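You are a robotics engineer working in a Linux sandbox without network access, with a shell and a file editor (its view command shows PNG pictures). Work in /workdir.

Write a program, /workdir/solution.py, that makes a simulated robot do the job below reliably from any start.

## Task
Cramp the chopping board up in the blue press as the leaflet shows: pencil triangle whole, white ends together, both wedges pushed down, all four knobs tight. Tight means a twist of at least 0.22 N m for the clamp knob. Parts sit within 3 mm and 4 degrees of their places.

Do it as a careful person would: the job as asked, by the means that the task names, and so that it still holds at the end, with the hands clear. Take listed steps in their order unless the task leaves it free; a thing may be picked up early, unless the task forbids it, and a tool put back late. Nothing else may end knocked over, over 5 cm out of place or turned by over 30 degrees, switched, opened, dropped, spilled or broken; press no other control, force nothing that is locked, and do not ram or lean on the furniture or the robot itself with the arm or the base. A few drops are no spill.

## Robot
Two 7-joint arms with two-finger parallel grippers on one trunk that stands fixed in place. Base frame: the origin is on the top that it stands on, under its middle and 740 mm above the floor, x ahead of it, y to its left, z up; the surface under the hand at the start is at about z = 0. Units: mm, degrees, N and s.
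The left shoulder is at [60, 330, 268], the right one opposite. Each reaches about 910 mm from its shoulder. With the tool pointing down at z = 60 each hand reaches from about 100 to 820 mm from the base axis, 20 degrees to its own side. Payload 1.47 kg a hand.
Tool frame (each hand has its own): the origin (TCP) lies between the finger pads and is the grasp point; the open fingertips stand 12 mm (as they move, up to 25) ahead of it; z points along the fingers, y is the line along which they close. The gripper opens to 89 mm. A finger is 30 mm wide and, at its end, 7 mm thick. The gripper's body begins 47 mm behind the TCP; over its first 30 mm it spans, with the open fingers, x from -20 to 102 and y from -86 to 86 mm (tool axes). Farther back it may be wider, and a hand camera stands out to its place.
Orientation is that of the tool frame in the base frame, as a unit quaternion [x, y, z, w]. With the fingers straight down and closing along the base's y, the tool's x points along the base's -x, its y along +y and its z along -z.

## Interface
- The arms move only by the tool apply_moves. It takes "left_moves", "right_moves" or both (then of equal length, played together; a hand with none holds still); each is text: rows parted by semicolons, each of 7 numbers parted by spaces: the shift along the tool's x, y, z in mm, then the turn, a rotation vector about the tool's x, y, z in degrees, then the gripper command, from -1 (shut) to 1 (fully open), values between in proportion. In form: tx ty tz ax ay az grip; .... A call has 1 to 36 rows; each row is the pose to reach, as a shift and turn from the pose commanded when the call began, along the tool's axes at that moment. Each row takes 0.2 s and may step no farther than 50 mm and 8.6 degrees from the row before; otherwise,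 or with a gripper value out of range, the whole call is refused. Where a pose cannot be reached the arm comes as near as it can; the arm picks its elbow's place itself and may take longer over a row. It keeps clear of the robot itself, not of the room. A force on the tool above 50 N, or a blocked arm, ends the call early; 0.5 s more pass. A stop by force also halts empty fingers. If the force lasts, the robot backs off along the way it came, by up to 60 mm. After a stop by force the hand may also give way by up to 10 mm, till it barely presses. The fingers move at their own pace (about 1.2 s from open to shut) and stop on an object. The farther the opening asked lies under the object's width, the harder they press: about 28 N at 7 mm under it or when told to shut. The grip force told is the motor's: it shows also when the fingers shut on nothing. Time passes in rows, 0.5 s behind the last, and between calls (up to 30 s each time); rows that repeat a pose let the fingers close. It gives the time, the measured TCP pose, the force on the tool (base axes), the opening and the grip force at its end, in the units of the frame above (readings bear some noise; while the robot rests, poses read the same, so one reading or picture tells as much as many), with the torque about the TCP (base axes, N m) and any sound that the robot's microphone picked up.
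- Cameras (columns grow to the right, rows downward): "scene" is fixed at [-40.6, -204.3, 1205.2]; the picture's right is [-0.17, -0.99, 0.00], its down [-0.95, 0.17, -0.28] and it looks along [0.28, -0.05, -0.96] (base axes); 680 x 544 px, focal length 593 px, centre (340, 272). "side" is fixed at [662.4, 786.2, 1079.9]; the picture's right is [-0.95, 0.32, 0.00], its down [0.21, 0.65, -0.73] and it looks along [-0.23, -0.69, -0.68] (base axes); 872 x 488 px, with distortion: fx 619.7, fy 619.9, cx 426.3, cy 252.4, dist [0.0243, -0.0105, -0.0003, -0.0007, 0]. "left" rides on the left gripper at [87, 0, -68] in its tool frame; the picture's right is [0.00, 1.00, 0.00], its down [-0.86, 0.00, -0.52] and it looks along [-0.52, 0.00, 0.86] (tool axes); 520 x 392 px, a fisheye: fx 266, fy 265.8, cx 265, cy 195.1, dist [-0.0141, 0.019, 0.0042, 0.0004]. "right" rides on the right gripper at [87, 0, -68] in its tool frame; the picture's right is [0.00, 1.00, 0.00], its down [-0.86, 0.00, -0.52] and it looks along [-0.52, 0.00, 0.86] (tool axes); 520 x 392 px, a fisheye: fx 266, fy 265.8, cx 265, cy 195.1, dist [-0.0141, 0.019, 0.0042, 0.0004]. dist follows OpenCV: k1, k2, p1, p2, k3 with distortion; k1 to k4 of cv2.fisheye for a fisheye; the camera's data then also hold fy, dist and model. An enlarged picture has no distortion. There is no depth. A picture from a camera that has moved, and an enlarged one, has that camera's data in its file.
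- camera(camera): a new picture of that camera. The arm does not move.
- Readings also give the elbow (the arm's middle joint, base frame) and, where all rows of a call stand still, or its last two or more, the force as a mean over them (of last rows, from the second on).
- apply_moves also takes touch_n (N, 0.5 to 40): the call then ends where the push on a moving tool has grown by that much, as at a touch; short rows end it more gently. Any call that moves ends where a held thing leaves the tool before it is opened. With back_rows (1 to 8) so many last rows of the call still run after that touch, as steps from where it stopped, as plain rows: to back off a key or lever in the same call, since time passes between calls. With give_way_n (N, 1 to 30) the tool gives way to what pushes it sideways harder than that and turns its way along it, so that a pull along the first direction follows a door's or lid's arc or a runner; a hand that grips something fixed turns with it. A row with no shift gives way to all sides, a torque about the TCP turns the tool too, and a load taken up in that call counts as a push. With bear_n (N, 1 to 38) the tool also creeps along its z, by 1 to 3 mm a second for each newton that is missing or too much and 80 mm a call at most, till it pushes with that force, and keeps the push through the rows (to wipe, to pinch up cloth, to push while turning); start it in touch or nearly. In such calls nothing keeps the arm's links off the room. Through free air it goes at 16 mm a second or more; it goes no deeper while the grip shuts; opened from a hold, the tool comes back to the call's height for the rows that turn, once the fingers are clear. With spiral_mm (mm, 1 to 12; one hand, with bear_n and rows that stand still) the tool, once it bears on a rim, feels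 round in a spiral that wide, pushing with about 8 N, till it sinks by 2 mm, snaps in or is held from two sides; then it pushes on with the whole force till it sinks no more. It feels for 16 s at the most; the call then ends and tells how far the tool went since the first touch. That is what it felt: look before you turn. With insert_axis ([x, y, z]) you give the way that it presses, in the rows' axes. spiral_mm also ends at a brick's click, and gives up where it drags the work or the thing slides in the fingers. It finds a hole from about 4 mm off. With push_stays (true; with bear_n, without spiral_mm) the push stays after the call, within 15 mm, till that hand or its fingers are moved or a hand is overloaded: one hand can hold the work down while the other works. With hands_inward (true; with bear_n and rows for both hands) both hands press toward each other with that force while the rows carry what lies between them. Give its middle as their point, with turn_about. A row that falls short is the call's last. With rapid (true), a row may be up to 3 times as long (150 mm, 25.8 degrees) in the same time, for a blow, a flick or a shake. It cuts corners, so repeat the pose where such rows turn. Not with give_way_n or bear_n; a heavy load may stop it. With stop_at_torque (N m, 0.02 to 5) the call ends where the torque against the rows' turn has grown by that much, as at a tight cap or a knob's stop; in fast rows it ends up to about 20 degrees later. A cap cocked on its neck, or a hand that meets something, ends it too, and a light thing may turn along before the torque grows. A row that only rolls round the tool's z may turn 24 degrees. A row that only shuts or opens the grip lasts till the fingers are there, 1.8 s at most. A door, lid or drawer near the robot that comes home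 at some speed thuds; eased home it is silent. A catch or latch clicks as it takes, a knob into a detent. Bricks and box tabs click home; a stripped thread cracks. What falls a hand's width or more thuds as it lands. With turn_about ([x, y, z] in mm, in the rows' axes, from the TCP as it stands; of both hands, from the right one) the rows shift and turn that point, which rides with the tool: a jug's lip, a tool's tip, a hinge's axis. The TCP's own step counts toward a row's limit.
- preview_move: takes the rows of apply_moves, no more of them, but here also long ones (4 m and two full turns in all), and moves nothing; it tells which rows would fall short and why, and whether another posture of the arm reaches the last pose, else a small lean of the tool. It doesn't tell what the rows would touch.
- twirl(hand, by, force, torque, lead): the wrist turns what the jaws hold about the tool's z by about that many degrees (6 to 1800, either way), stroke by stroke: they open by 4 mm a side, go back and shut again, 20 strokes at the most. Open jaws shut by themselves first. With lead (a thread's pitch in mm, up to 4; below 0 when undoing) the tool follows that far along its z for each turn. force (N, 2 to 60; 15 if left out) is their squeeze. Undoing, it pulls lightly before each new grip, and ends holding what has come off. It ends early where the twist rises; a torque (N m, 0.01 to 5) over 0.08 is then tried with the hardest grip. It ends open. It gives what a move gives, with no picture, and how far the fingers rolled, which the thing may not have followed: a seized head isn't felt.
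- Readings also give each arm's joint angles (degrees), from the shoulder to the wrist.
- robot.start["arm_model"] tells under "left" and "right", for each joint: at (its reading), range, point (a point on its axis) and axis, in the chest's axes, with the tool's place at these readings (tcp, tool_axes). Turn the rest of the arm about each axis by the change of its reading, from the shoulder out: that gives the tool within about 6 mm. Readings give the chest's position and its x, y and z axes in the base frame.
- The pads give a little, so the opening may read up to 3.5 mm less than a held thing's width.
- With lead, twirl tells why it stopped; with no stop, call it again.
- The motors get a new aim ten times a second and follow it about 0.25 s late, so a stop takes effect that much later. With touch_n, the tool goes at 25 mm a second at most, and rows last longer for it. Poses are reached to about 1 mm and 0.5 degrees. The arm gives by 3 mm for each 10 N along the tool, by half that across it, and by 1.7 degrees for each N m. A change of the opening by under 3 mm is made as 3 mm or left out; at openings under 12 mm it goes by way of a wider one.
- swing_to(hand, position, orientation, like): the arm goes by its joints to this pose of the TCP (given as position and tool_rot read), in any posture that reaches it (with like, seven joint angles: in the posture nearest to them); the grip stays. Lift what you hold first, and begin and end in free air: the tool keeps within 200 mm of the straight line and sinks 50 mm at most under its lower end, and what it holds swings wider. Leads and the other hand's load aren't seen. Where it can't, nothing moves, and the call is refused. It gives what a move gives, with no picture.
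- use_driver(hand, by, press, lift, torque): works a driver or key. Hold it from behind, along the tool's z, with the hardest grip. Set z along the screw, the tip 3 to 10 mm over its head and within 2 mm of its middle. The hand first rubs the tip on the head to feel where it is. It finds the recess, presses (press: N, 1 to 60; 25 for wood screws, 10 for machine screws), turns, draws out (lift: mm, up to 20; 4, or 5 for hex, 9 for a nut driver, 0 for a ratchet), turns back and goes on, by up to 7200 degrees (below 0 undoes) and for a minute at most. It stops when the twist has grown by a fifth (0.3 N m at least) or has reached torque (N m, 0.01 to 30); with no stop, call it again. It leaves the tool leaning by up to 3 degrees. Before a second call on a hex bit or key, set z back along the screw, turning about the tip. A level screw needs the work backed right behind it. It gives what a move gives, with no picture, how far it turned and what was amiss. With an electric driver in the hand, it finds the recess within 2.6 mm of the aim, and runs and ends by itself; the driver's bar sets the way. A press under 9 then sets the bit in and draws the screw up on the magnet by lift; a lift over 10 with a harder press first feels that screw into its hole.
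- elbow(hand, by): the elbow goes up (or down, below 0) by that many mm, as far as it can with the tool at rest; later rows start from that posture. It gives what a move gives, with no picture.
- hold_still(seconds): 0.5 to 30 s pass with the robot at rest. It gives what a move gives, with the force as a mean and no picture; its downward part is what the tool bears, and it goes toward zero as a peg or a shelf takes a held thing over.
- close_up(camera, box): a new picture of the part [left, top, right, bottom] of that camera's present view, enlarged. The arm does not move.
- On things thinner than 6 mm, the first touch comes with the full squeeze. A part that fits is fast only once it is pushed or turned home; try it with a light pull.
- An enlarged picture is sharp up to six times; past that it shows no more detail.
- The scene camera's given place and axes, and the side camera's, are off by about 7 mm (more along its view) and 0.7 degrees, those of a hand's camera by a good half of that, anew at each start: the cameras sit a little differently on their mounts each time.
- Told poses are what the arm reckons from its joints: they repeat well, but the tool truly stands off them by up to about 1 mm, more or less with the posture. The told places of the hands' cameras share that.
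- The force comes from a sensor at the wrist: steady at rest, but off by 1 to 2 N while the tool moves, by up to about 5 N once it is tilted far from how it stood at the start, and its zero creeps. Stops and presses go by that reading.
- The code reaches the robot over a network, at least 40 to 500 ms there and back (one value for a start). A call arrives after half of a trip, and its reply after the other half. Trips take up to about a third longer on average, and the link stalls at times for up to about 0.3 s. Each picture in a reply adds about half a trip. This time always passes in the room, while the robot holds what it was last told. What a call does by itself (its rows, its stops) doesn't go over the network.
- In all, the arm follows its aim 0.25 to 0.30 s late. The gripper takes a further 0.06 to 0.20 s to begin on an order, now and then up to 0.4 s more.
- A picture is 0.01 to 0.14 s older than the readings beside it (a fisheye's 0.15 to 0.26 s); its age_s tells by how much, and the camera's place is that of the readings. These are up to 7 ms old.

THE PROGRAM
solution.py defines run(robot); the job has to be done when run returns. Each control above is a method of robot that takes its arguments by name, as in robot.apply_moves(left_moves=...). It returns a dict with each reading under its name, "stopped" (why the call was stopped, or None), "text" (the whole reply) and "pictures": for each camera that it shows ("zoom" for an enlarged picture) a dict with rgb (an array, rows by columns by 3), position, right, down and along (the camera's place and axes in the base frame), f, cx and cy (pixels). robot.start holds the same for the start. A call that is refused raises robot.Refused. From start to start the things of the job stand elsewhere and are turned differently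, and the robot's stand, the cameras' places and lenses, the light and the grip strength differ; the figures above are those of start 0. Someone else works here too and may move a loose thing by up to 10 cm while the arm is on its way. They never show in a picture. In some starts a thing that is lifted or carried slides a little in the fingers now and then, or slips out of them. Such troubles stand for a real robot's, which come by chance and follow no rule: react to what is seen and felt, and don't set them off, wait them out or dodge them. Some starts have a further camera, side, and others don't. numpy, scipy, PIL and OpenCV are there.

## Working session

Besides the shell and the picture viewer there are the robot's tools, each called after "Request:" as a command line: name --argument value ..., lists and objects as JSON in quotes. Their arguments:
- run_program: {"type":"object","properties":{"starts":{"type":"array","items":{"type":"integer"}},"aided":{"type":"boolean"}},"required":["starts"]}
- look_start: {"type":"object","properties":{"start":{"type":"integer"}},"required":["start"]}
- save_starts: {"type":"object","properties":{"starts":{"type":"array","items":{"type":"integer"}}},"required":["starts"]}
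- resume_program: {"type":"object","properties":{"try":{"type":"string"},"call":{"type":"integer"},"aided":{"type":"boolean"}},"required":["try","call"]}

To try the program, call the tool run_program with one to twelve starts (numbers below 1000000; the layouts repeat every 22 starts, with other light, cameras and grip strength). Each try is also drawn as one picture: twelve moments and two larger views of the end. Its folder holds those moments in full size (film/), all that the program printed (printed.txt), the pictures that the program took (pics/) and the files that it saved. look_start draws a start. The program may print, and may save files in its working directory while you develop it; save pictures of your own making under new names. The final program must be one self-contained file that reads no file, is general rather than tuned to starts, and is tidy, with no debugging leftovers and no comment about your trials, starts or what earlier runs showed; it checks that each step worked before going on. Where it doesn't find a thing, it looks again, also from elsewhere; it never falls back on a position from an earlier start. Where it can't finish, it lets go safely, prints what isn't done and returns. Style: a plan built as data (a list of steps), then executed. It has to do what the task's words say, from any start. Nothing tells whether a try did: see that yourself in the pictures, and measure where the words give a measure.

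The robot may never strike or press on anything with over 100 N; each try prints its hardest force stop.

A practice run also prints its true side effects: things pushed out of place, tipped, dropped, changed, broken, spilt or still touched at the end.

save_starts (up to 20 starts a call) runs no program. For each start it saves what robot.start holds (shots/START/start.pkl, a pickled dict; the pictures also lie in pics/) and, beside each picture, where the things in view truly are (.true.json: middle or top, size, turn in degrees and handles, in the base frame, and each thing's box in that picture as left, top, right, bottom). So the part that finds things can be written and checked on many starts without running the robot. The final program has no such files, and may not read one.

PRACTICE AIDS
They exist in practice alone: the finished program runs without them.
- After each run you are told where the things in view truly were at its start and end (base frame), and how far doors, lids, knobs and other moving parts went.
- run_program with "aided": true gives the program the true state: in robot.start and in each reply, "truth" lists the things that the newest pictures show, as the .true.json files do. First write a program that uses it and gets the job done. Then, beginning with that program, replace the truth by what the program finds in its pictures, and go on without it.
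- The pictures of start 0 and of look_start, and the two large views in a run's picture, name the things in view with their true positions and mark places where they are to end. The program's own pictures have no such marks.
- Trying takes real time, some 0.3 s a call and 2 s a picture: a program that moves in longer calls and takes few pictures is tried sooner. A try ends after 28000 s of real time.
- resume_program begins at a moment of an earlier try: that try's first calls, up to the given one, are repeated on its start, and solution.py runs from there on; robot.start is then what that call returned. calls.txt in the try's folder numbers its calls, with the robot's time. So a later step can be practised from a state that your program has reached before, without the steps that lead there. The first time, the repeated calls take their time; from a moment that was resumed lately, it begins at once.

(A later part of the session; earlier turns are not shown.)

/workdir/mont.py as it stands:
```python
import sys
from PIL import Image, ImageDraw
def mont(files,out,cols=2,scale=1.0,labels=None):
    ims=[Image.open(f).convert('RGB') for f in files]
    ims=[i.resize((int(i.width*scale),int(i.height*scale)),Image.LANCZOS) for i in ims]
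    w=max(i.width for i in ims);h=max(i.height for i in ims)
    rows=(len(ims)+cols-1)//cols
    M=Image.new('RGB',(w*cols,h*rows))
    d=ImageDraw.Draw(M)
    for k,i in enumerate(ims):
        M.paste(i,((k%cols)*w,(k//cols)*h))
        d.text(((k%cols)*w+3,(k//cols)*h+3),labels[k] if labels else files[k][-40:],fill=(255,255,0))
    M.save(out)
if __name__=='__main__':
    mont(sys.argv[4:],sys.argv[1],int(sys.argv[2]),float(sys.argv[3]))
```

Request:
run_program --starts '[0,4]'

```text
start 0: the program ran to its end; ended at 662 s after 309 calls; force stops 0; side effects: none; picture: runs/015_start0/film.png
truly, at the start (base frame, mm): marked stave middle [238.0, -575.0, 10.0], turned 104.0 degrees; marked stave middle [241.0, -19.0, 10.0], turned 86.0 degrees; marked stave middle [214.0, -490.0, 10.0], turned -94.0 degrees; marked stave middle [247.0, 131.0, 10.0], turned -90.0 degrees; marked stave middle [265.0, -664.0, 10.0], turned 93.0 degrees; marked stave middle [259.0, 49.0, 10.0], turned -91.0 degrees; green packing strip middle [437.0, -165.0, 9.0], turned -19.0 degrees; clamping bar middle [297.0, 191.0, 11.0], turned -2.0 degrees; red wedge middle [589.0, 13.0, 30.0], turned 21.0 degrees; green packing strip middle [441.0, -428.0, 9.0], turned 19.0 degrees; clamping bar middle [485.0, -821.0, 11.0], turned -174.0 degrees; red wedge middle [327.0, 264.0, 30.0], turned -160.0 degrees; clamp knob middle [425.0, -747.0, 15.0], turned 9.0 degrees; clamp knob middle [531.0, -565.0, 15.0], turned 93.0 degrees; clamp knob middle [556.0, -679.0, 15.0], turned -150.0 degrees; clamp knob middle [426.0, 126.0, 15.0], turned -119.0 degrees
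truly, at the end (base frame, mm): marked stave middle [266.0, -161.0, 40.0], turned -90.0 degrees; marked stave middle [265.0, -200.0, 40.0], turned -90.0 degrees; marked stave middle [266.0, -241.0, 40.0], turned -90.0 degrees; marked stave middle [266.0, -283.0, 40.0], turned -90.0 degrees; marked stave middle [266.0, -323.0, 40.0], turned -90.0 degrees; marked stave middle [266.0, -362.0, 40.0], turned -90.0 degrees; green packing strip middle [265.0, -391.0, 39.0], turned -90.0 degrees; clamping bar middle [297.0, 191.0, 11.0], turned -2.0 degrees; red wedge middle [303.0, -405.0, 45.0], turned -90.0 degrees; green packing strip middle [266.0, -136.0, 39.0], turned 90.0 degrees; clamping bar middle [485.0, -821.0, 11.0], turned -174.0 degrees; red wedge middle [327.0, 264.0, 30.0], turned -160.0 degrees; clamp knob middle [425.0, -747.0, 15.0], turned 9.0 degrees; clamp knob middle [531.0, -565.0, 15.0], turned 93.0 degrees; clamp knob middle [556.0, -679.0, 15.0], turned -150.0 degrees; clamp knob middle [426.0, 126.0, 15.0], turned -119.0 degrees

start 4: the program ran to its end; ended at 354 s after 156 calls; force stops 0; side effects: none; picture: runs/015_start4/film.png
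truly, at the start (base frame, mm): marked stave middle [292.0, -600.0, 10.0], turned -89.0 degrees; marked stave middle [285.0, -15.0, 10.0], turned 92.0 degrees; marked stave middle [212.0, -501.0, 10.0], turned -114.0 degrees; marked stave middle [326.0, 122.0, 10.0], turned -88.0 degrees; marked stave middle [167.0, -683.0, 10.0], turned 75.0 degrees; marked stave middle [315.0, 55.0, 10.0], turned -90.0 degrees; green packing strip middle [484.0, -132.0, 9.0], turned -168.0 degrees; clamping bar middle [426.0, 194.0, 11.0], turned 2.0 degrees; red wedge middle [318.0, 274.0, 30.0], turned 82.0 degrees; green packing strip middle [492.0, -388.0, 9.0], turned 8.0 degrees; clamping bar middle [425.0, -790.0, 11.0], turned -4.0 degrees; red wedge middle [646.0, 55.0, 30.0], turned 132.0 degrees; clamp knob middle [450.0, -549.0, 15.0], turned -35.0 degrees; clamp knob middle [513.0, -715.0, 15.0], turned 146.0 degrees; clamp knob middle [337.0, -671.0, 15.0], turned 96.0 degrees; clamp knob middle [514.0, 105.0, 15.0], turned -89.0 degrees
truly, at the end (base frame, mm): marked stave middle [316.0, -161.0, 40.0], turned -90.0 degrees; marked stave middle [303.0, -63.0, 39.0], turned 48.0 degrees; marked stave middle [212.0, -501.0, 10.0], turned -114.0 degrees; marked stave middle [326.0, 122.0, 10.0], turned -88.0 degrees; marked stave middle [167.0, -683.0, 10.0], turned 75.0 degrees; marked stave middle [315.0, 55.0, 10.0], turned -90.0 degrees; green packing strip middle [484.0, -132.0, 9.0], turned -168.0 degrees; clamping bar middle [426.0, 194.0, 11.0], turned 2.0 degrees; red wedge middle [318.0, 274.0, 30.0], turned 82.0 degrees; green packing strip middle [316.0, -136.0, 39.0], turned 90.0 degrees; clamping bar middle [425.0, -790.0, 11.0], turned -4.0 degrees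; red wedge middle [646.0, 55.0, 30.0], turned 132.0 degrees; clamp knob middle [450.0, -549.0, 15.0], turned -35.0 degrees; clamp knob middle [513.0, -715.0, 15.0], turned 146.0 degrees; clamp knob middle [337.0, -671.0, 15.0], turned 96.0 degrees; clamp knob middle [514.0, 105.0, 15.0], turned -89.0 degrees
```

```bash
cd /workdir; grep -v '^$' runs/015_start0/printed.txt | cut -c1-230 | sed -n '/lay the second strip/,$p'
```

```text
#219 t489 ===== lay the second strip {'name': 'strip', 'y': -122, 'depth': 6.5, 'gap': 1, 'floor': 51, 'shoves': (76, -76)} real495
#219 t489 >> fetch(strip depth=6.50)
#220   travel(right (417.1,-220.6,136.3 y70.4 t20.0)) -> None err[0.2 0.3 0.4] q[ 50. -21. -40. 155.   7.  32. -66.]
#221   look(right) ->  pic37
#221   locate(right strip(436.8,-165.5,9.0 y70.4 t0.0) 70.36) -> True strip(436.2,-166.0,9.0 y70.4 t0.0)
#221 t492 >> pick_up(right strip(436.2,-166.0,9.0 y70.4 t0.0) G[5.9 (439.5,-156.6,36.8 y70.4 t0.0) o36])
#222   travel(right (439.5,-156.6,58.8 y70.4 t0.0)) -> None err[-0.6  0.1  0.6] q[ 52.   8. -27. 140.   6.  33. -50.]
#223   grip(right 36.00) -> None | (439.0,-156.6,59.5 y70.4 t0.2) f[-0.2  0.   0.2] m[ 0 -3 -1] w35.5
#224   feel(right (439.5,-156.6,36.8 y70.4 t0.0) 5 5) -> False | (439.3,-156.7,36.4 y70.5 t0.4) f[-0.1 -0.2  0.5] m[ 2 -3 -1] w35.5
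#225   grip(right 0) -> None | (439.3,-156.7,36.5 y70.5 t0.4) f[-0.2  0.   0.5] m[ 0 -4  0] w16.0
#225   lose(strip(436.2,-166.0,9.0 y70.4 t0.0)) -> None 
#226   fetch(strip depth=6.50) -> stripNone 
#226 t499 >> lower_onto_rails((0.0,-122.0,39.0 y0.0 t0.0) 1 51)
#227   travel(right (274.4,-394.2,136.4 y-0.1 t0.0)) -> None err[1.  0.4 0.9] q[  9. -52. -28. 169. -25.  62.   4.]
#228   look(right) ->  pic38
       check_hold Fit[s0.91 seen0.42 [ 1.2  0.3  1.4 -1.   0. ]]
#228   check_hold(right) -> None hold(-8.9,0.3,28.6 y0.0 t1.0)[-0.  1. -0.]
#230   feel(right (272.8,-396.9,76.3 y-0.1 t1.0) 3) -> False | (273.4,-397.1,76.3 y0.2 t0.8) f[-0.2 -0.2  0.2] m[ 4 -4  0] w16.0 part(0.4,-126.3,47.6 y0.3 t0.3)
#231   feel(right (272.8,-393.9,76.3 y-0.1 t1.0) 3 1.50) -> False | (272.9,-393.9,76.5 y-0.3 t1.3) f[-0.2 -0.3  0.1] m[ 6 -4 -1] w16.0 part(0.2,-123.1,47.7 y-0.3 t0.3)
#232   grip(right 19.50) -> None | (272.9,-393.9,76.5 y-0.3 t1.3) f[-0.3  0.   0.5] m[ 0 -5 -1] w18.9
#233 t512 >> shove(strip(264.6,-394.3,47.7 y-0.4 t0.3) (0.0,-122.0,39.0 y0.0 t0.0) 10 76)
#234   travel(right (340.5,-377.9,123.5 y-0.1 t12.0) 0) -> None err[ 0.3 -0.6 -0.3] q[ 24. -33. -44. 159. -14.  50.  -4.]
#236   grip(right 80) -> None | (340.4,-377.8,89.9 y-0.1 t12.0) f[-0.1  0.   0.5] m[-2 -2  0] w79.7
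#237   feel(right (340.5,-377.9,66.5 y-0.1 t12.0) 4) -> False | (340.7,-377.6,66.1 y-0.1 t11.9) f[0.1 0.  1. ] m[-3 -1  0] w79.7
#238   feel(right (340.5,-360.4,66.5 y-0.1 t12.0) 5 2) -> True | (340.7,-363.1,66.7 y-0.1 t11.9) f[-0.6 -3.   0.1] m[-2 -6 -1] w80.3
#239   shove(strip(264.6,-394.3,47.7 y-0.4 t0.3) (0.0,-122.0,39.0 y0.0 t0.0) 10 76) -> -2.24 
#239 t522 >> shove(strip(264.5,-390.9,39.0 y-0.1 t0.0) (0.0,-122.0,39.0 y0.0 t0.0) 10 -76)
#240   travel(right (188.5,-377.6,123.5 y-0.1 t12.0) 0) -> None err[-0.5  0.5 -0.5] q[ -2. -86. -42. 179. -30.  87.  -3.]
#242   grip(right 80) -> None | (187.9,-378.4,89.4 y-0.1 t11.9) f[ 0.1 -0.2  0.4] m[2 1 0] w79.7
#243   feel(right (188.5,-377.6,66.5 y-0.1 t12.0) 4) -> False | (189.0,-377.4,66.5 y-0.1 t11.9) f[0.  0.  0.9] m[-2 -1 -1] w79.7
#244   feel(right (188.5,-360.1,66.5 y-0.1 t12.0) 5 2) -> False | (190.2,-371.1,67.4 y-0.1 t11.9) f[-0.1 -0.2  0.6] m[ 0 -2 -2] w79.7
#245   shove(strip(264.5,-390.9,39.0 y-0.1 t0.0) (0.0,-122.0,39.0 y0.0 t0.0) 10 -76) -> 6.00 
#247   travel(right (264.4,-451.6,166.3 y89.9 t20.0)) -> None err[-0.6 -0.9 -0.2] q[  42. -100.  -64.  150.  -52.  106.  -70.]
#248   look(right) ->  pic39
       inspect Fit[s0.93 seen1.00 [0. 0. 0.]]
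       inspect Fit[s0.93 seen1.00 [0. 4. 0.]]
       inspect Fit[s0.28 seen1.00 [-0.3 -4.3 -1.7]]
#248   inspect(strip(264.5,-399.2,39.0 y-0.1 t0.0) (0.0,-122.0,39.0 y0.0 t0.0)) -> (0.0,0.0,0.0 y0.0 t0.0) 
#248 t542 ===== drive the back wedge {'x': 34} real543
#248 t542 >> fetch(wedge)
#249   travel(right (534.5,-8.9,136.3 y20.9 t20.0)) -> None err[ 0.6 -0.4 -1.8] q[147. -56. -96. 115. -79.  61.  61.]
#250   look(right) ->  pic40
#250   locate(right wedge(589.1,11.9,30.0 y20.9 t0.0) 20.91) -> True wedge(588.3,11.4,30.0 y20.5 t0.0)
#250 t547 >> pick_up(right wedge(588.3,11.4,30.0 y20.5 t0.0) G[3.7 (588.3,11.4,67.1 y20.5 t0.0) o42])
    elbow {'hand': 'right', 'by': 250} [175.1, -53.3, -123.3, 81.4, -45.5, 69.6, 36.5]
#252   travel(right (588.3,11.4,105.1 y20.5 t0.0)) -> None err[ 0.5 -0.4  0.4] q[ 175.  -53. -123.   81.  -46.   70.   36.]
#253   grip(right 42.00) -> None | (588.8,10.9,105.5 y20.3 t0.3) f[ 0.  -0.2  0.2] m[ 3 -1 -1] w41.6
#254   feel(right (588.3,11.4,67.1 y20.5 t0.0) 5 5) -> False | (588.9,11.4,66.9 y20.4 t0.4) f[-0.3 -0.4  0.9] m[ 5 -6 -1] w41.6
#255   grip(right 0) -> None | (589.0,11.4,67.1 y20.4 t0.4) f[-0.1 -0.2  1.2] m[ 1 -3  0] w30.1
#255   lose(wedge(588.3,11.4,30.0 y20.5 t0.0)) -> None 
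#256   fetch(wedge) -> wedgeNone 
    elbow {'hand': 'right', 'by': 250} [-3.8, -39.6, -20.3, 163.8, -9.7, 55.7, 76.2]
#259   travel(right (298.4,-415.9,142.6 y-90.1 t4.8)) -> None err[ 1.1  0.3 -0. ] q[ -4. -40. -20. 164. -10.  56.  76.]
#260   look(right) ->  pic41
       check_hold Fit[s0.99 seen0.53 [0.6 0.1 2.3 0.1 0. ]]
#260   check_hold(right) -> None hold(0.0,0.1,39.4 y0.0 t0.1)[ 0.  -0.1 -0. ]
#262   feel(right (298.6,-410.8,88.2 y-90.1 t4.8) 5 2) -> True | (298.5,-411.6,103.2 y-90.1 t4.8) f[-0.1 -0.1  0.6] m[ 0 -3 -1] w30.1 part(33.9,-137.2,63.9 y-90.0 t4.7)
#263   bear(right 12 1.60) -> False | (299.5,-411.2,98.5 y-89.9 t4.9) f[-2.   2.6 10.7] m[20  8  3] w30.1 part(34.9,-136.6,59.2 y-89.8 t4.9)
#264   grip(right 40.10) -> None | (299.4,-411.0,98.4 y-90.0 t4.7) f[-0.3 -0.6  0.6] m[ 7 -6 -1] w40.0
#265 t574 >> push_down(wedge(299.3,-407.8,59.2 y-89.9 t4.9) (34.0,-136.5,50.9 y-90.0 t4.8))
#266   travel(right (298.4,-410.2,150.3 y-90.1 t0.0)) -> None err[ 0.1 -0.1 -0.1] q[ -5. -42. -14. 165. -11.  57.  81.]
#267   grip(right 0) -> None | (298.4,-410.4,150.1 y-90.5 t0.3) f[-0.1 -0.5  0.3] m[ 6 -2 -1] w0.0
#268   feel(right (298.4,-410.2,99.3 y-90.1 t0.0) 3) -> True | (298.3,-410.3,113.8 y-90.0 t0.3) f[-0.6 -0.4  1.4] m[ 8 -4 -1] w0.0
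#269   bear(right 32 3) -> False | (303.2,-412.5,99.9 y-89.7 t0.3) f[-7.4 -3.8 30.5] m[40 20 15] w0.0
!!TROUBLE the right arm fell short of its aim
#270 t584 >> recover()
#271 t586 ===== drive the back wedge {'x': 34} real596
#271 t586 >> fetch(wedge)
#272   travel(right (299.2,-349.4,136.3 y-89.9 t20.0)) -> None err[-0.   0.2 -0. ] q[ -0. -40.  13. 168. -14.  56. 108.]
#273   look(right) ->  pic42
#273   locate(right wedge(299.3,-407.8,59.2 y-89.9 t4.9) -89.92) -> True wedge(299.3,-407.8,59.2 y-89.9 t4.9)
#273 t588 >> pick_up(right wedge(299.3,-407.8,59.2 y-89.9 t4.9) G[5.9 (299.3,-407.8,96.3 y-89.9 t0.0) o50])
#274   travel(right (299.3,-407.8,134.3 y-89.9 t0.0)) -> None err[ 0.4 -0.1 -0.5] q[ -5. -39. -14. 166. -11.  53.  80.]
#275   grip(right 50.00) -> None | (299.7,-407.8,133.8 y-90.0 t0.2) f[-0.2 -0.3  0.3] m[ 4 -4 -1] w49.6
#276   feel(right (299.3,-407.8,96.3 y-89.9 t0.0) 5 5) -> False | (299.7,-407.4,96.8 y-90.0 t0.2) f[-0.1 -0.4  0.6] m[ 6 -2 -1] w49.6
#277   grip(right 0) -> None | (303.2,-407.8,98.6 y-90.0 t0.6) f[6.9 4.  0.8] m[  7 -33  -5] w29.4
#277   lose(wedge(299.3,-407.8,59.2 y-89.9 t4.9)) -> None 
!!TROUBLE the wedge slipped out of the fingers
#278 t596 >> recover()
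#279 t598 ===== drive the back wedge {'x': 34} real607
#279 t598 >> fetch(wedge)
#279 t598 >> search(wedgeNone)
#280   travel(right (240.1,-408.1,236.3 y0.0 t20.0)) -> None err[ 0.  -0.4  0.1] q[  6. -95. -26. 170. -27.  84.   1.]
#281   look(right) ->  pic43
#282   travel(right (298.6,-466.6,236.3 y90.0 t20.0)) -> None err[ 0.  -0.1 -0.5] q[ 47. -82. -58. 138. -40. 100. -74.]
#283   look(right) ->  pic44
#285   travel(right (300.9,-674.0,360.0 y-55.0 t0.0)) -> None err[-0.5 -0.2  0.1] q[ 27. -32. -60. 106. -28.  92.  24.]
    swing_to {'hand': 'right', 'position': [300.90210326743943, -674.0438586013765, 360.0], 'orientation': [0.8870108331782217, -0.4617486132350339, -2.827394806045067e-17, 5.4313748883036805e-17], 'like': [-55.0, -10, 0, 110, 0, 
#288   travel(left (472.9,-47.1,331.6 y20.0 t25.0)) -> None err[-1.3  0.   0.1] q[ -4.  16.  65.  94. -41.  78.  88.]
#289   look(left) ->  pic45
#290   travel(left (292.9,-47.1,331.6 y20.0 t25.0)) -> None err[ 0.2  0.4 -0.5] q[  1. -21.  60. 114.  -7.  72.  82.]
#291   look(left) ->  pic46
#292   travel(left (292.9,202.9,331.6 y20.0 t25.0)) -> None err[ 1.2 -0.3 -1. ] q[ 16. -59.  19. 148.  -2.  73.  49.]
#293   look(left) ->  pic47
#294   travel(left (472.9,202.9,331.6 y20.0 t25.0)) -> None err[0.1 0.7 0.7] q[  3. -25.  18. 130. -10.  55.  46.]
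#295   look(left) ->  pic48
#297   travel(left (-48.7,735.7,360.0 y105.0 t0.0)) -> None err[ 0.7 -0.5 -0.4] q[-47. -19. -48. 107. -14.  86.  12.]
    swing_to {'hand': 'left', 'position': [-48.703998943058764, 735.6888470414087, 359.99999999999994], 'orientation': [0.6087614290087207, 0.7933533402912352, 4.8578881439026095e-17, 3.727588677399492e-17], 'like': [-105.0, -10, 
#299   travel(right (292.9,-797.1,331.6 y20.0 t25.0)) -> None err[-0.5  0.2  0.9] q[ -60.    8.  -16.   93.   28.   83. -100.]
#300   look(right) ->  pic49
#301   travel(right (472.9,-797.1,331.6 y20.0 t25.0)) -> None err[0.2 0.6 0.4] q[-50.  24. -10.  72.  29.  80. -84.]
#302   look(right) ->  pic50
#303   travel(right (472.9,-547.1,331.6 y20.0 t25.0)) -> None err[-0.3 -0.1  0.1] q[-35. -14.  -2. 120.  23.  62. -66.]
#304   look(right) ->  pic51
#305   travel(right (292.9,-577.1,331.6 y20.0 t25.0)) -> None err[ 0.2  0.3 -0.1] q[-46. -34. -13. 134.  18.  74. -81.]
#306   look(right) ->  pic52
#307   travel(right (392.9,-297.1,331.6 y20.0 t25.0)) -> None err[-0.4 -0.3 -0.8] q[-31. -53.  21. 146.  34.  67. -43.]
#308   look(right) ->  pic53
!!TROUBLE the wedge is not to be found
#308 t656 >> recover()
#309   travel(right (300.9,-674.0,360.0 y-55.0 t0.0)) -> None err[0.1 0.1 0. ] q[-72. -11.  15. 107.   3.  84.  -2.]
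Not done: drive the back wedge; drive the front wedge; push both wedges down; put on the back bar; put on the front bar; screw on a knob; screw on a knob; screw on a knob; screw on a knob; tighten a knob; tighten a knob; tighten a
END calls 309 pics 53 t662.1 real661
```

```bash
cd /workdir && grep -v '^$' runs/015_start4/printed.txt | cut -c1-230 | sed -n '/lay stave 2/,$p'
```

```text
#89 t212 ===== lay stave 2 {'name': 'stave 2', 'y': np.float64(70.0), 'depth': 13, 'gap': 16.5} real228
#89 t212 >> fetch(stave 2 depth=13)
#90   travel(right (343.6,-12.6,136.3 y-178.3 t20.0)) -> None err[ 0.1  0.4 -1.3] q[ 158.  -26. -110.  120.  -11.   66. -128.]
#91   look(right) ->  pic22
#91   locate(right stave 2(285.1,-14.4,10.0 y-178.3 t0.0) -178.26) -> True stave 2(284.3,-14.6,10.0 y-178.2 t0.0)
#91 t216 >> pick_up(right stave 2(284.3,-14.6,10.0 y-178.2 t0.0) G[5.8 (264.3,-15.2,30.8 y-178.2 t0.0) o56])
#92   travel(right (264.3,-15.2,60.8 y-178.2 t0.0)) -> None err[-1.  -0.3  0.1] q[ 126.    1.  -69.  148.    3.   31. -126.]
#93   grip(right 56.00) -> None | (263.5,-15.3,61.1 y-178.4 t0.3) f[ 0.1 -0.5  0.5] m[8 1 1] w56.0
#94   feel(right (264.3,-15.2,30.8 y-178.2 t0.0) 5 5) -> False | (264.9,-15.1,30.7 y-178.4 t0.3) f[ 0.8 -0.7  0.1] m[11 11  1] w56.0
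#95   grip(right 0) -> None | (264.9,-15.1,30.7 y-177.9 t0.3) f[ 0.9 -0.4  0.1] m[ 7 15  1] w43.9
#95   lose(stave 2(284.3,-14.6,10.0 y-178.2 t0.0)) -> None 
#96   fetch(stave 2 depth=13) -> stave 2None 
#96 t224 >> lower_onto_rails((0.0,70.0,40.0 y0.0 t0.0) 16.50 0)
!!TROUBLE the stave 2 slipped out of the fingers
#97 t227 >> recover()
#98 t229 ===== lay stave 2 {'name': 'stave 2', 'y': np.float64(70.0), 'depth': 13, 'gap': 16.5} real245
#98 t229 >> fetch(stave 2 depth=13)
#98 t229 >> search(stave 2None)
#99   travel(right (254.7,-97.5,236.3 y0.0 t20.0)) -> None err[-0.3  0.5 -0.4] q[ 63. -43.  -1. 156. -21.  60.  72.]
#100   look(right) ->  pic23
#101   travel(right (313.1,-156.0,236.3 y90.0 t20.0)) -> None err[ 0.7 -0.   0.1] q[ 81. -63. -48. 153. -31.  66. -32.]
#102   look(right) ->  pic24
#104   travel(right (300.9,-674.0,360.0 y-55.0 t0.0)) -> None err[-0.6  0.   0.2] q[ 31. -36. -61. 105. -32.  94.  28.]
    swing_to {'hand': 'right', 'position': [300.90210326743943, -674.0438586013765, 360.0], 'orientation': [0.8870108331782217, -0.4617486132350339, -2.827394806045067e-17, 5.4313748883036805e-17], 'like': [-55.0, -10, 0, 110, 0, 
#107   travel(left (472.9,-47.1,331.6 y20.0 t25.0)) -> None err[-2.9  0.1 -2.6] q[ -5.  16.  66.  94. -41.  77.  88.]
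#108   look(left) ->  pic25
#109   travel(left (292.9,-47.1,331.6 y20.0 t25.0)) -> None err[-0.  -0.3  0.2] q[ -0. -21.  61. 114.  -6.  73.  82.]
#110   look(left) ->  pic26
#111   travel(left (292.9,202.9,331.6 y20.0 t25.0)) -> None err[ 0.9 -0.3 -1. ] q[ 16. -60.  19. 148.  -2.  73.  49.]
#112   look(left) ->  pic27
#113   travel(left (472.9,202.9,331.6 y20.0 t25.0)) -> None err[-0.3  0.5  0.1] q[  3. -25.  19. 130. -10.  55.  46.]
#114   look(left) ->  pic28
#116   travel(left (-48.7,735.7,360.0 y105.0 t0.0)) -> None err[-0.2  0.3  0.9] q[-47. -18. -48. 107. -14.  86.  12.]
    swing_to {'hand': 'left', 'position': [-48.703998943058764, 735.6888470414087, 359.99999999999994], 'orientation': [0.6087614290087207, 0.7933533402912352, 4.8578881439026095e-17, 3.727588677399492e-17], 'like': [-105.0, -10, 
#118   travel(right (292.9,-797.1,331.6 y20.0 t25.0)) -> None err[0.3 0.2 0.7] q[ -60.    8.  -16.   93.   27.   83. -100.]
#119   look(right) ->  pic29
#120   travel(right (472.9,-797.1,331.6 y20.0 t25.0)) -> None err[0.8 0.2 0.4] q[-50.  25. -10.  72.  29.  80. -83.]
#121   look(right) ->  pic30
#122   travel(right (472.9,-547.1,331.6 y20.0 t25.0)) -> None err[-0.1  0.2 -0.6] q[-35. -14.  -2. 121.  23.  61. -65.]
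#123   look(right) ->  pic31
#124   travel(right (292.9,-577.1,331.6 y20.0 t25.0)) -> None err[ 0.2  0.5 -0.7] q[-44. -34. -14. 135.  17.  73. -81.]
#125   look(right) ->  pic32
#126   travel(right (392.9,-297.1,331.6 y20.0 t25.0)) -> None err[-0.5 -0.6  1.2] q[-32. -53.  21. 145.  34.  67. -44.]
#127   look(right) ->  pic33
!!TROUBLE the stave 2 is not to be found
#127 t289 >> recover()
#127 t289 ===== lay stave 2 {'name': 'stave 2', 'y': np.float64(70.0), 'depth': 13, 'gap': 16.5} real304
#127 t289 >> fetch(stave 2 depth=13)
#127 t289 >> search(stave 2None)
#128   travel(right (254.7,-97.5,236.3 y0.0 t20.0)) -> None err[ 0.9  0.1 -0.5] q[-13. -84.  52. 152.  50.  81.  10.]
#129   look(right) ->  pic34
#130   travel(right (313.1,-156.0,236.3 y90.0 t20.0)) -> None err[-0.  -0.1 -0.4] q[ -6. -44.  23. 152.  38.  70. -92.]
#131   look(right) ->  pic35
#133   travel(right (300.9,-674.0,360.0 y-55.0 t0.0)) -> None err[-0.1  0.5  0.4] q[-65. -11.   9. 107.   2.  84.  -2.]
#135   travel(left (472.9,-47.1,331.6 y20.0 t25.0)) -> None err[-1.3  0.5 -1. ] q[ -5.  17.  66.  94. -41.  78.  88.]
#136   look(left) ->  pic36
#137   travel(left (292.9,-47.1,331.6 y20.0 t25.0)) -> None err[0.5 0.  0.3] q[ -0. -21.  61. 114.  -6.  73.  81.]
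#138   look(left) ->  pic37
#139   travel(left (292.9,202.9,331.6 y20.0 t25.0)) -> None err[-1.3 -0.6 -0.8] q[ 16. -60.  20. 148.  -1.  73.  49.]
#140   look(left) ->  pic38
#141   travel(left (472.9,202.9,331.6 y20.0 t25.0)) -> None err[ 0.1  1.1 -0.2] q[  3. -25.  19. 130. -10.  55.  46.]
#142   look(left) ->  pic39
#144   travel(left (-48.7,735.7,360.0 y105.0 t0.0)) -> None err[ 0.8 -0.1 -0.1] q[-47. -18. -48. 107. -13.  86.  12.]
    swing_to {'hand': 'left', 'position': [-48.703998943058764, 735.6888470414087, 359.99999999999994], 'orientation': [0.6087614290087207, 0.7933533402912352, 4.8578881439026095e-17, 3.727588677399492e-17], 'like': [-105.0, -10, 
#146   travel(right (292.9,-797.1,331.6 y20.0 t25.0)) -> None err[0.4 0.1 0.4] q[-70.   8.  -4.  93.  26.  82. -99.]
#147   look(right) ->  pic40
#148   travel(right (472.9,-797.1,331.6 y20.0 t25.0)) -> None err[ 0.1  0.  -0.5] q[-58.  24.   1.  72.  24.  78. -81.]
#149   look(right) ->  pic41
#150   travel(right (472.9,-547.1,331.6 y20.0 t25.0)) -> None err[-0.7 -0.2  1.1] q[-50. -14.  11. 120.  28.  63. -69.]
#151   look(right) ->  pic42
#152   travel(right (292.9,-577.1,331.6 y20.0 t25.0)) -> None err[-0.   0.   0.4] q[-57. -33.  -5. 134.  23.  76. -86.]
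#153   look(right) ->  pic43
#154   travel(right (392.9,-297.1,331.6 y20.0 t25.0)) -> None err[ 0.6 -0.5 -0.5] q[-42. -56.  27. 144.  41.  72. -50.]
#155   look(right) ->  pic44
!!TROUBLE the stave 2 is not to be found
#155 t347 >> recover()
#156   travel(right (300.9,-674.0,360.0 y-55.0 t0.0)) -> None err[-0.9  0.3  0.7] q[-87. -13.  28. 107.   6.  84.  -5.]
Not done: lay stave 2; lay stave 3; lay stave 4; lay stave 5; lay stave 6; lay the second strip; drive the back wedge; drive the front wedge; push both wedges down; put on the back bar; put on the front bar; screw on a knob; screw
END calls 156 pics 44 t353.6 real360
```

```bash
cd /workdir && ls runs/015_start4/pics | head -80 | tr '\n' ' '; ls runs/015_start0/pics | tail -30 | tr '\n' ' '; cat runs/015_start4/calls.txt | sed -n 94,99p | cut -c1-300
```

```text
000_left.json 000_left.png 000_right.json 000_right.png 000_scene.json 000_scene.png 000_side.json 000_side.png 005_left.json 005_left.png 007_left.json 007_left.png 010_left.json 010_left.png 012_left.json 012_left.png 019_right.json 019_right.png 021_right.json 021_right.png 023_right.json 023_right.png 026_right.json 026_right.png 029_right.json 029_right.png 036_left.json 036_left.png 039_left.json 039_left.png 041_left.json 041_left.png 051_right.json 051_right.png 054_right.json 054_right.png 056_right.json 056_right.png 060_right.json 060_right.png 068_right.json 068_right.png 084_right.json 084_right.png 086_right.json 086_right.png 095_right.json 095_right.png 111_right.json 111_right.png 113_right.json 113_right.png 124_right.json 124_right.png 126_right.json 126_right.png 133_left.json 133_left.png 135_left.json 135_left.png 138_left.json 138_left.png 140_left.json 140_left.png 146_right.json 146_right.png 148_right.json 148_right.png 150_right.json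 150_right.png 152_right.json 152_right.png 154_right.json 154_right.png 157_right.json 157_right.png 159_right.json 159_right.png 165_left.json 165_left.png 288_right.json 288_right.png 290_right.json 290_right.png 301_right.json 301_right.png 314_right.json 314_right.png 323_right.json 323_right.png 325_right.json 325_right.png 331_left.json 331_left.png 334_left.json 334_left.png 336_left.json 336_left.png 338_left.json 338_left.png 343_right.json 343_right.png 345_right.json 345_right.png 347_right.json 347_right.png 349_right.json 349_right.png 351_right.json 351_right.png 94 221.4 s apply_moves
95 223.3 s apply_moves
96 224.5 s apply_moves
97 227.2 s apply_moves
98 228.8 s apply_moves
99 233.4 s apply_moves
```

View /workdir/runs/015_start4/film.png

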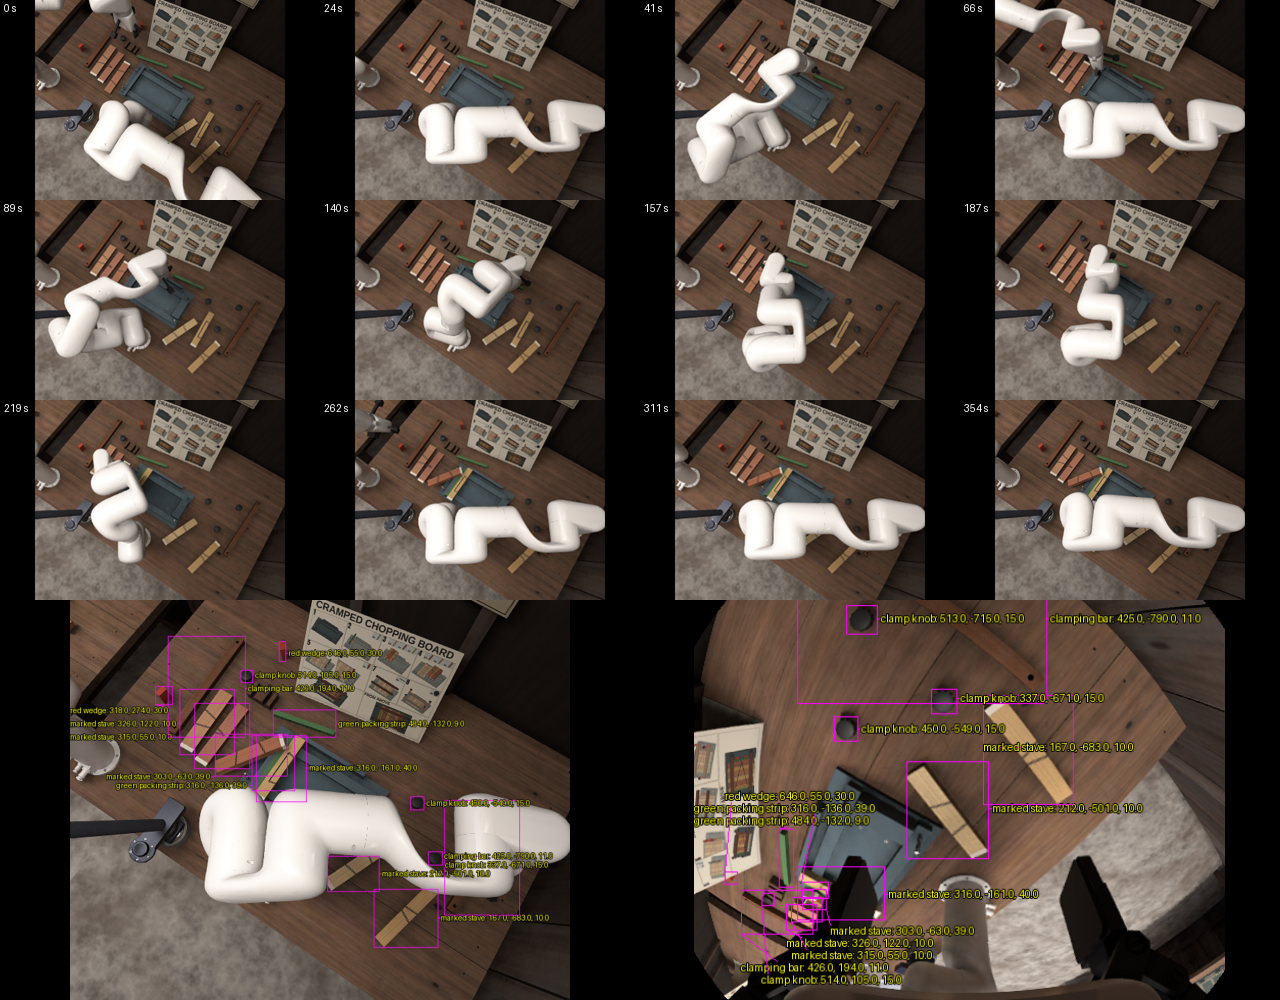

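```bash
cd /workdir && ls -t runs/015_start4/pics/*_right.png | head -0; python3 - <<'E'
import glob,os
for r in ('015_start4','015_start0'):
    fs=sorted(glob.glob(f'runs/{r}/pics/*.png'),key=lambda f:int(os.path.basename(f).split('_')[0]))
    print([os.path.basename(f)[:-4] for f in fs])
E
python3 mont.py m 2 1.3 runs/015_start4/pics/124_right.png runs/015_start4/pics/126_right.png runs/015_start0/pics/301_right.png runs/015_start0/pics/314_right.png
```

```text
['000_scene', '000_left', '000_right', '000_side', '005_left', '007_left', '010_left', '012_left', '019_right', '021_right', '023_right', '026_right', '029_right', '036_left', '039_left', '041_left', '051_right', '054_right', '056_right', '060_right', '068_right', '084_right', '086_right', '095_right', '111_right', '113_right', '124_right', '126_right', '133_left', '135_left', '138_left', '140_left', '146_right', '148_right', '150_right', '152_right', '154_right', '157_right', '159_right', '165_left', '167_left', '169_left', '171_left', '177_right', '179_right', '181_right', '183_right', '186_right']
['000_scene', '000_left', '000_right', '000_side', '005_left', '007_left', '010_left', '012_left', '020_right', '022_right', '025_right', '027_right', '030_right', '038_left', '041_left', '043_left', '053_right', '056_right', '058_right', '062_right', '070_right', '086_right', '090_right', '100_right', '116_right', '118_right', '127_right', '143_right', '148_right', '158_right', '173_right', '176_right', '183_right', '199_right', '202_right', '211_right', '226_right', '233_right', '242_right', '257_right', '259_right', '266_right', '288_right', '290_right', '301_right', '314_right', '323_right', '325_right', '331_left', '334_left', '336_left', '338_left', '343_right', '345_right', '347_right', '349_right', '351_right']Traceback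 (most recent call last):
    format = EXTENSION[ext]
             ~~~~~~~~~^^^^^
KeyError: ''

The above exception was the direct cause of the following exception:

Traceback (most recent call last):
  File "/workdir/mont.py", line 15, in <module>
    mont(sys.argv[4:],sys.argv[1],int(sys.argv[2]),float(sys.argv[3]))
    ~~~~^^^^^^^^^^^^^^^^^^^^^^^^^^^^^^^^^^^^^^^^^^^^^^^^^^^^^^^^^^^^^^
  File "/workdir/mont.py", line 13, in mont
    M.save(out)
    ~~~~~~^^^^^
ValueError: unknown file extension: 
```

View /workdir/v/m.png

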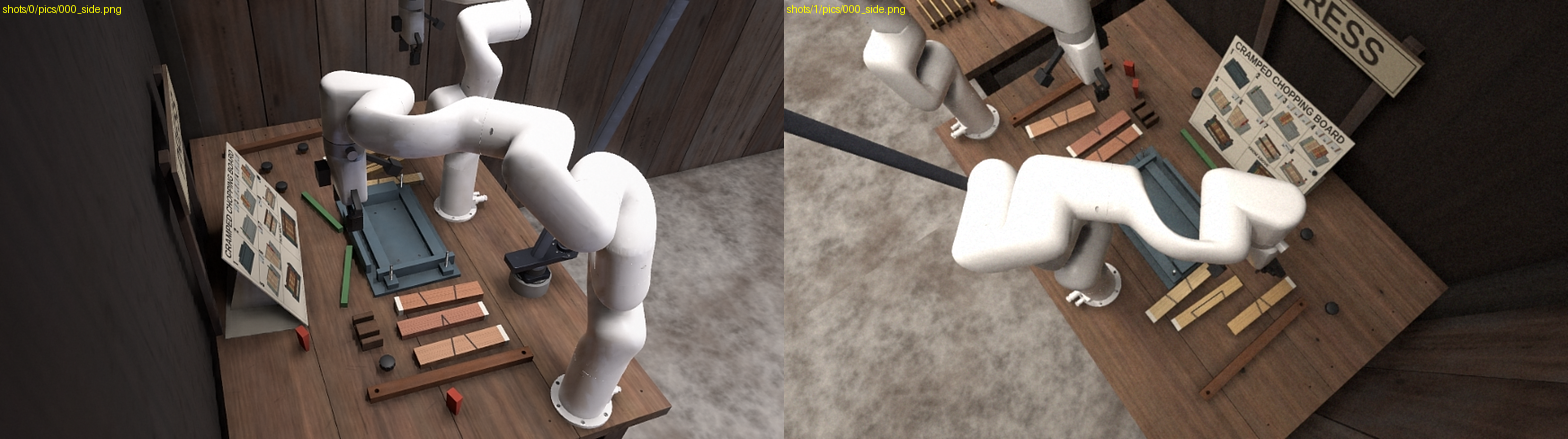

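```bash
cd /workdir && python3 mont.py v/m.png 2 1.4 runs/015_start4/pics/124_right.png runs/015_start4/pics/126_right.png runs/015_start0/pics/301_right.png runs/015_start0/pics/314_right.png
```

```text
(no output)
```

View /workdir/v/m.png

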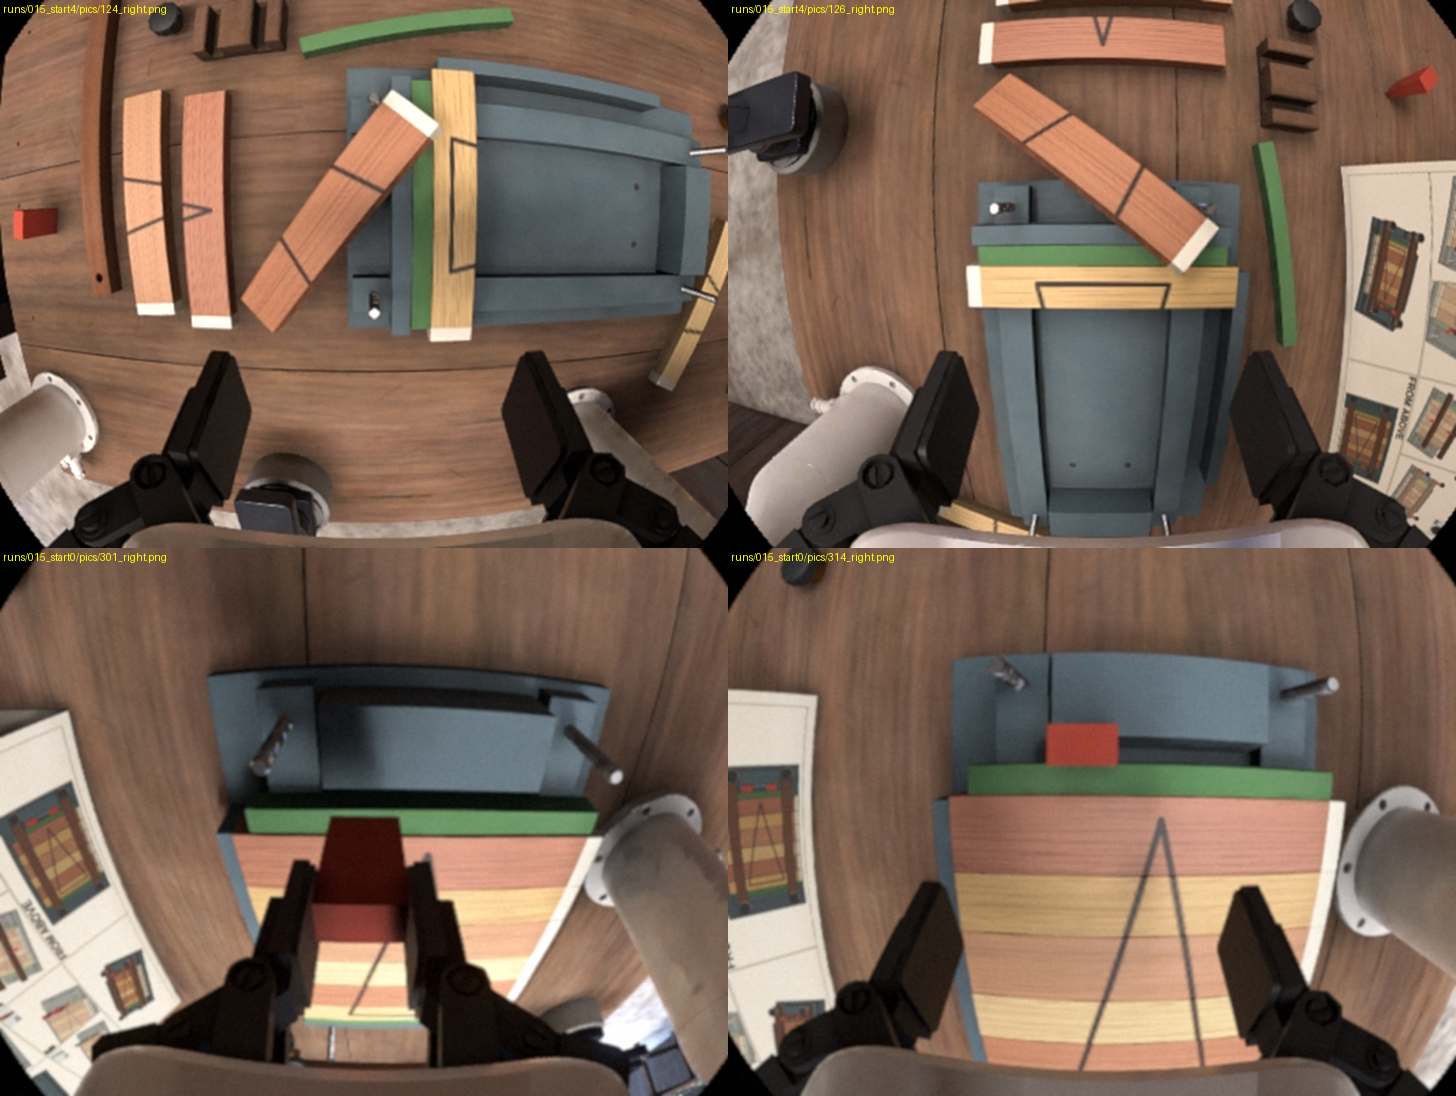

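```bash
cd /workdir && ls v | tr '\n' ' '; ls runs/00[1-6]*/pics/*zoom*.png | head -40; cat shots/0/pics/000_scene.true.json | head -c 1500
```

```text
a.png b.png c.png m.png m2.png p0.png p1.png p2.png p3.png p4.png p5.png p6.png p7.png p8.png r0.png r1.png r2.png r3.png r4.png runs/002_start0/pics/001_zoom.png
runs/002_start0/pics/002_zoom.png
runs/002_start0/pics/003_zoom.png
runs/002_start0/pics/004_zoom.png
runs/002_start0/pics/005_zoom.png
runs/002_start0/pics/006_zoom.png
runs/002_start0/pics/007_zoom.png
runs/004_start0/pics/028_zoom.png
runs/004_start0/pics/034_zoom.png
runs/004_start0/pics/041_zoom.png
runs/004_start0/pics/042_zoom.png
runs/004_start0/pics/043_zoom.png
runs/005_start0/pics/005_zoom.png
runs/005_start0/pics/007_zoom.png
runs/005_start0/pics/009_zoom.png
runs/005_start0/pics/012_zoom.png
runs/005_start0/pics/014_zoom.png
runs/005_start0/pics/018_zoom.png
runs/005_start0/pics/020_zoom.png
runs/005_start0/pics/024_zoom.png
runs/005_start0/pics/026_zoom.png
runs/005_start0/pics/127_zoom.png
runs/005_start0/pics/131_zoom.png
runs/005_start0/pics/133_zoom.png
runs/005_start0/pics/135_zoom.png
runs/006_start0/pics/005_zoom.png
runs/006_start0/pics/006_zoom.png
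runs/006_start0/pics/007_zoom.png
runs/006_start0/pics/008_zoom.png
runs/006_start0/pics/065_zoom.png
runs/006_start0/pics/069_zoom.png
runs/006_start0/pics/072_zoom.png
runs/006_start0/pics/076_zoom.png
runs/006_start0/pics/080_zoom.png
runs/006_start0/pics/082_zoom.png
runs/006_start0/pics/085_zoom.png
runs/006_start0/pics/087_zoom.png
{"time_s": 0.0, "things": [{"name": "marked stave", "centre": [238.0, -575.0, 10.0], "size": [34.0, 220.0, 20.0], "yaw": 104.0, "tilt": 0, "foot_top_z": [0.0, 20.0], "box": [461, 230, 499, 279]}, {"name": "marked stave", "centre": [241.0, -19.0, 10.0], "size": [44.0, 220.0, 20.0], "yaw": 86.0, "tilt": 0, "foot_top_z": [0.0, 20.0], "box": [218, 271, 247, 379]}, {"name": "marked stave", "centre": [214.0, -490.0, 10.0], "size": [38.0, 220.0, 20.0], "yaw": -94.0, "tilt": 0, "foot_top_z": [0.0, 20.0], "box": [439, 245, 476, 350]}, {"name": "marked stave", "centre": [247.0, 131.0, 10.0], "size": [46.0, 220.0, 20.0], "yaw": -90.0, "tilt": 0, "foot_top_z": [0.0, 20.0], "box": [143, 281, 177, 390]}, {"name": "marked stave", "centre": [265.0, -664.0, 10.0], "size": [36.0, 220.0, 20.0], "yaw": 93.0, "tilt": 0, "foot_top_z": [0.0, 20.0], "box": [505, 210, 542, 267]}, {"name": "marked stave", "centre": [259.0, 49.0, 10.0], "size": [42.0, 220.0, 20.0], "yaw": -91.0, "tilt": 0, "foot_top_z": [0.0, 20.0], "box": [183, 269, 215, 376]}, {"name": "green packing strip", "centre": [437.0, -165.0, 9.0], "size": [16.0, 200.0, 18.0], "yaw": -19.0, "tilt": 0, "foot_top_z": [0.0, 18.0], "box": [241, 214, 333, 235]}, {"name": "clamping bar", "centre": [297.0, 191.0, 11.0], "size": [380.0, 28.0, 22.0], "yaw": -2.0, "tilt": 0, "foot_top_z": [0.0, 22.0], "box": [117, 229, 142, 410]}, {"name": "red wedge", "centre": [589.0, 13.0, 30.0], "size": [18.0, 30.0, 60.0], "yaw":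 21.0, "tilt": 0, "foot_top_z": [0.0
```

```bash
cd /workdir && python3 mont.py v/m.png 3 0.8 runs/002_start0/pics/00[1-6]_zoom.png; python3 -c "
from PIL import Image
import glob
for f in sorted(glob.glob('v/p*.png')): print(f, Image.open(f).size)"
```

```text
v/p0.png (1040, 784)
v/p1.png (1040, 784)
v/p2.png (1040, 784)
v/p3.png (1040, 784)
v/p4.png (1040, 784)
v/p5.png (780, 780)
v/p6.png (780, 780)
v/p7.png (780, 780)
v/p8.png (780, 780)
```

View /workdir/v/m.png

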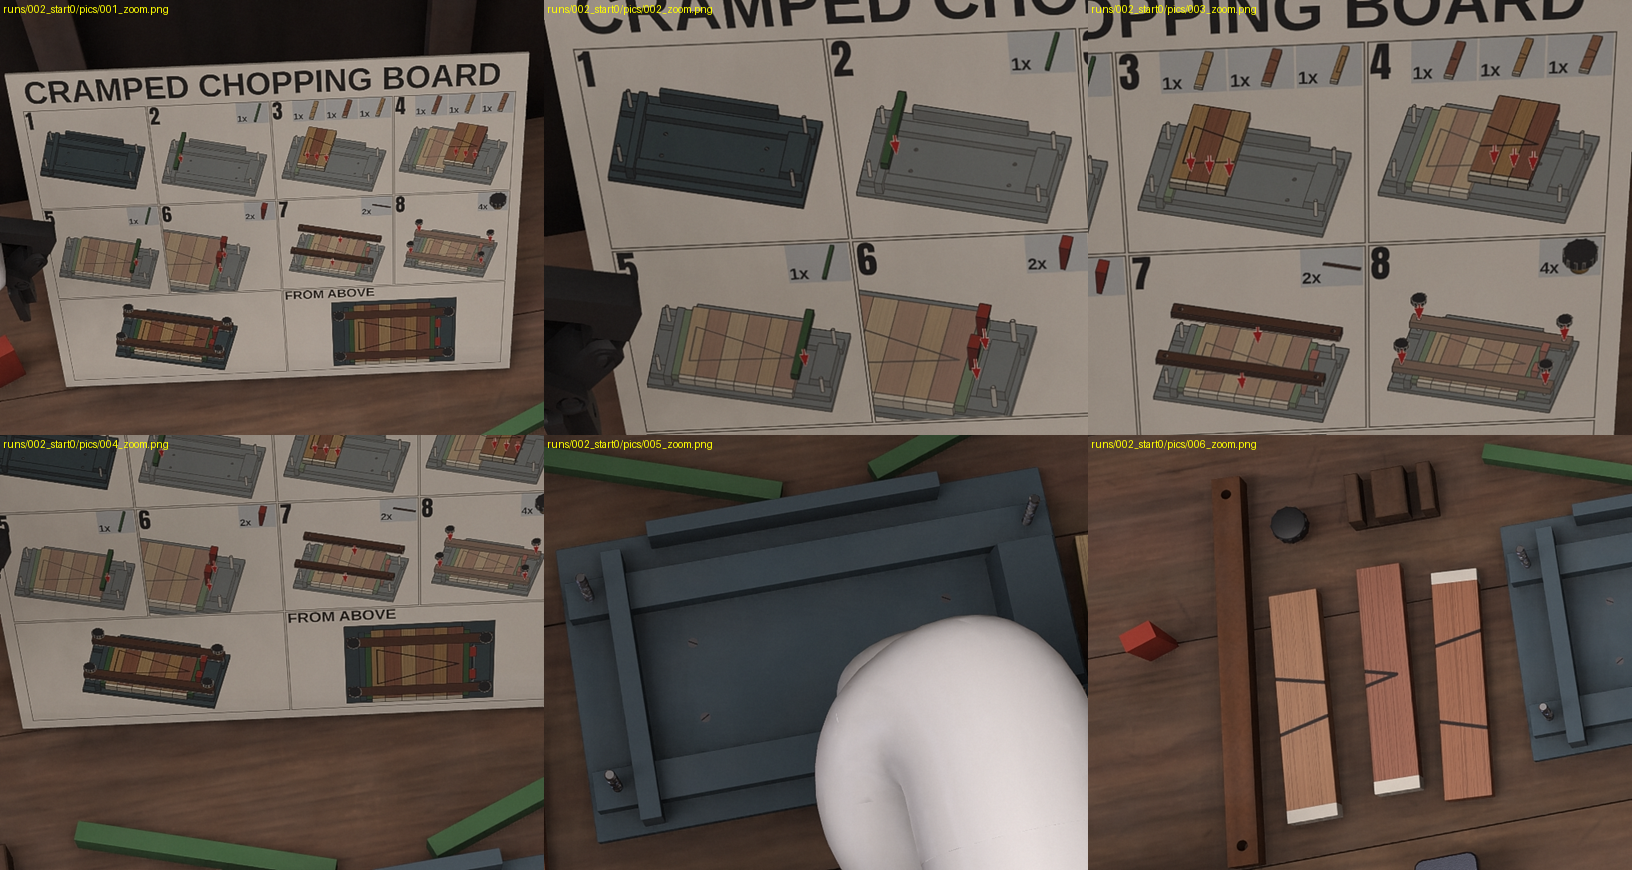

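```bash
cd /workdir && python3 mont.py v/m.png 5 0.45 runs/004_start0/pics/*zoom.png runs/005_start0/pics/*zoom.png runs/006_start0/pics/00[5-8]_zoom.png runs/002_start0/pics/007_zoom.png
```

```text
(no output)
```

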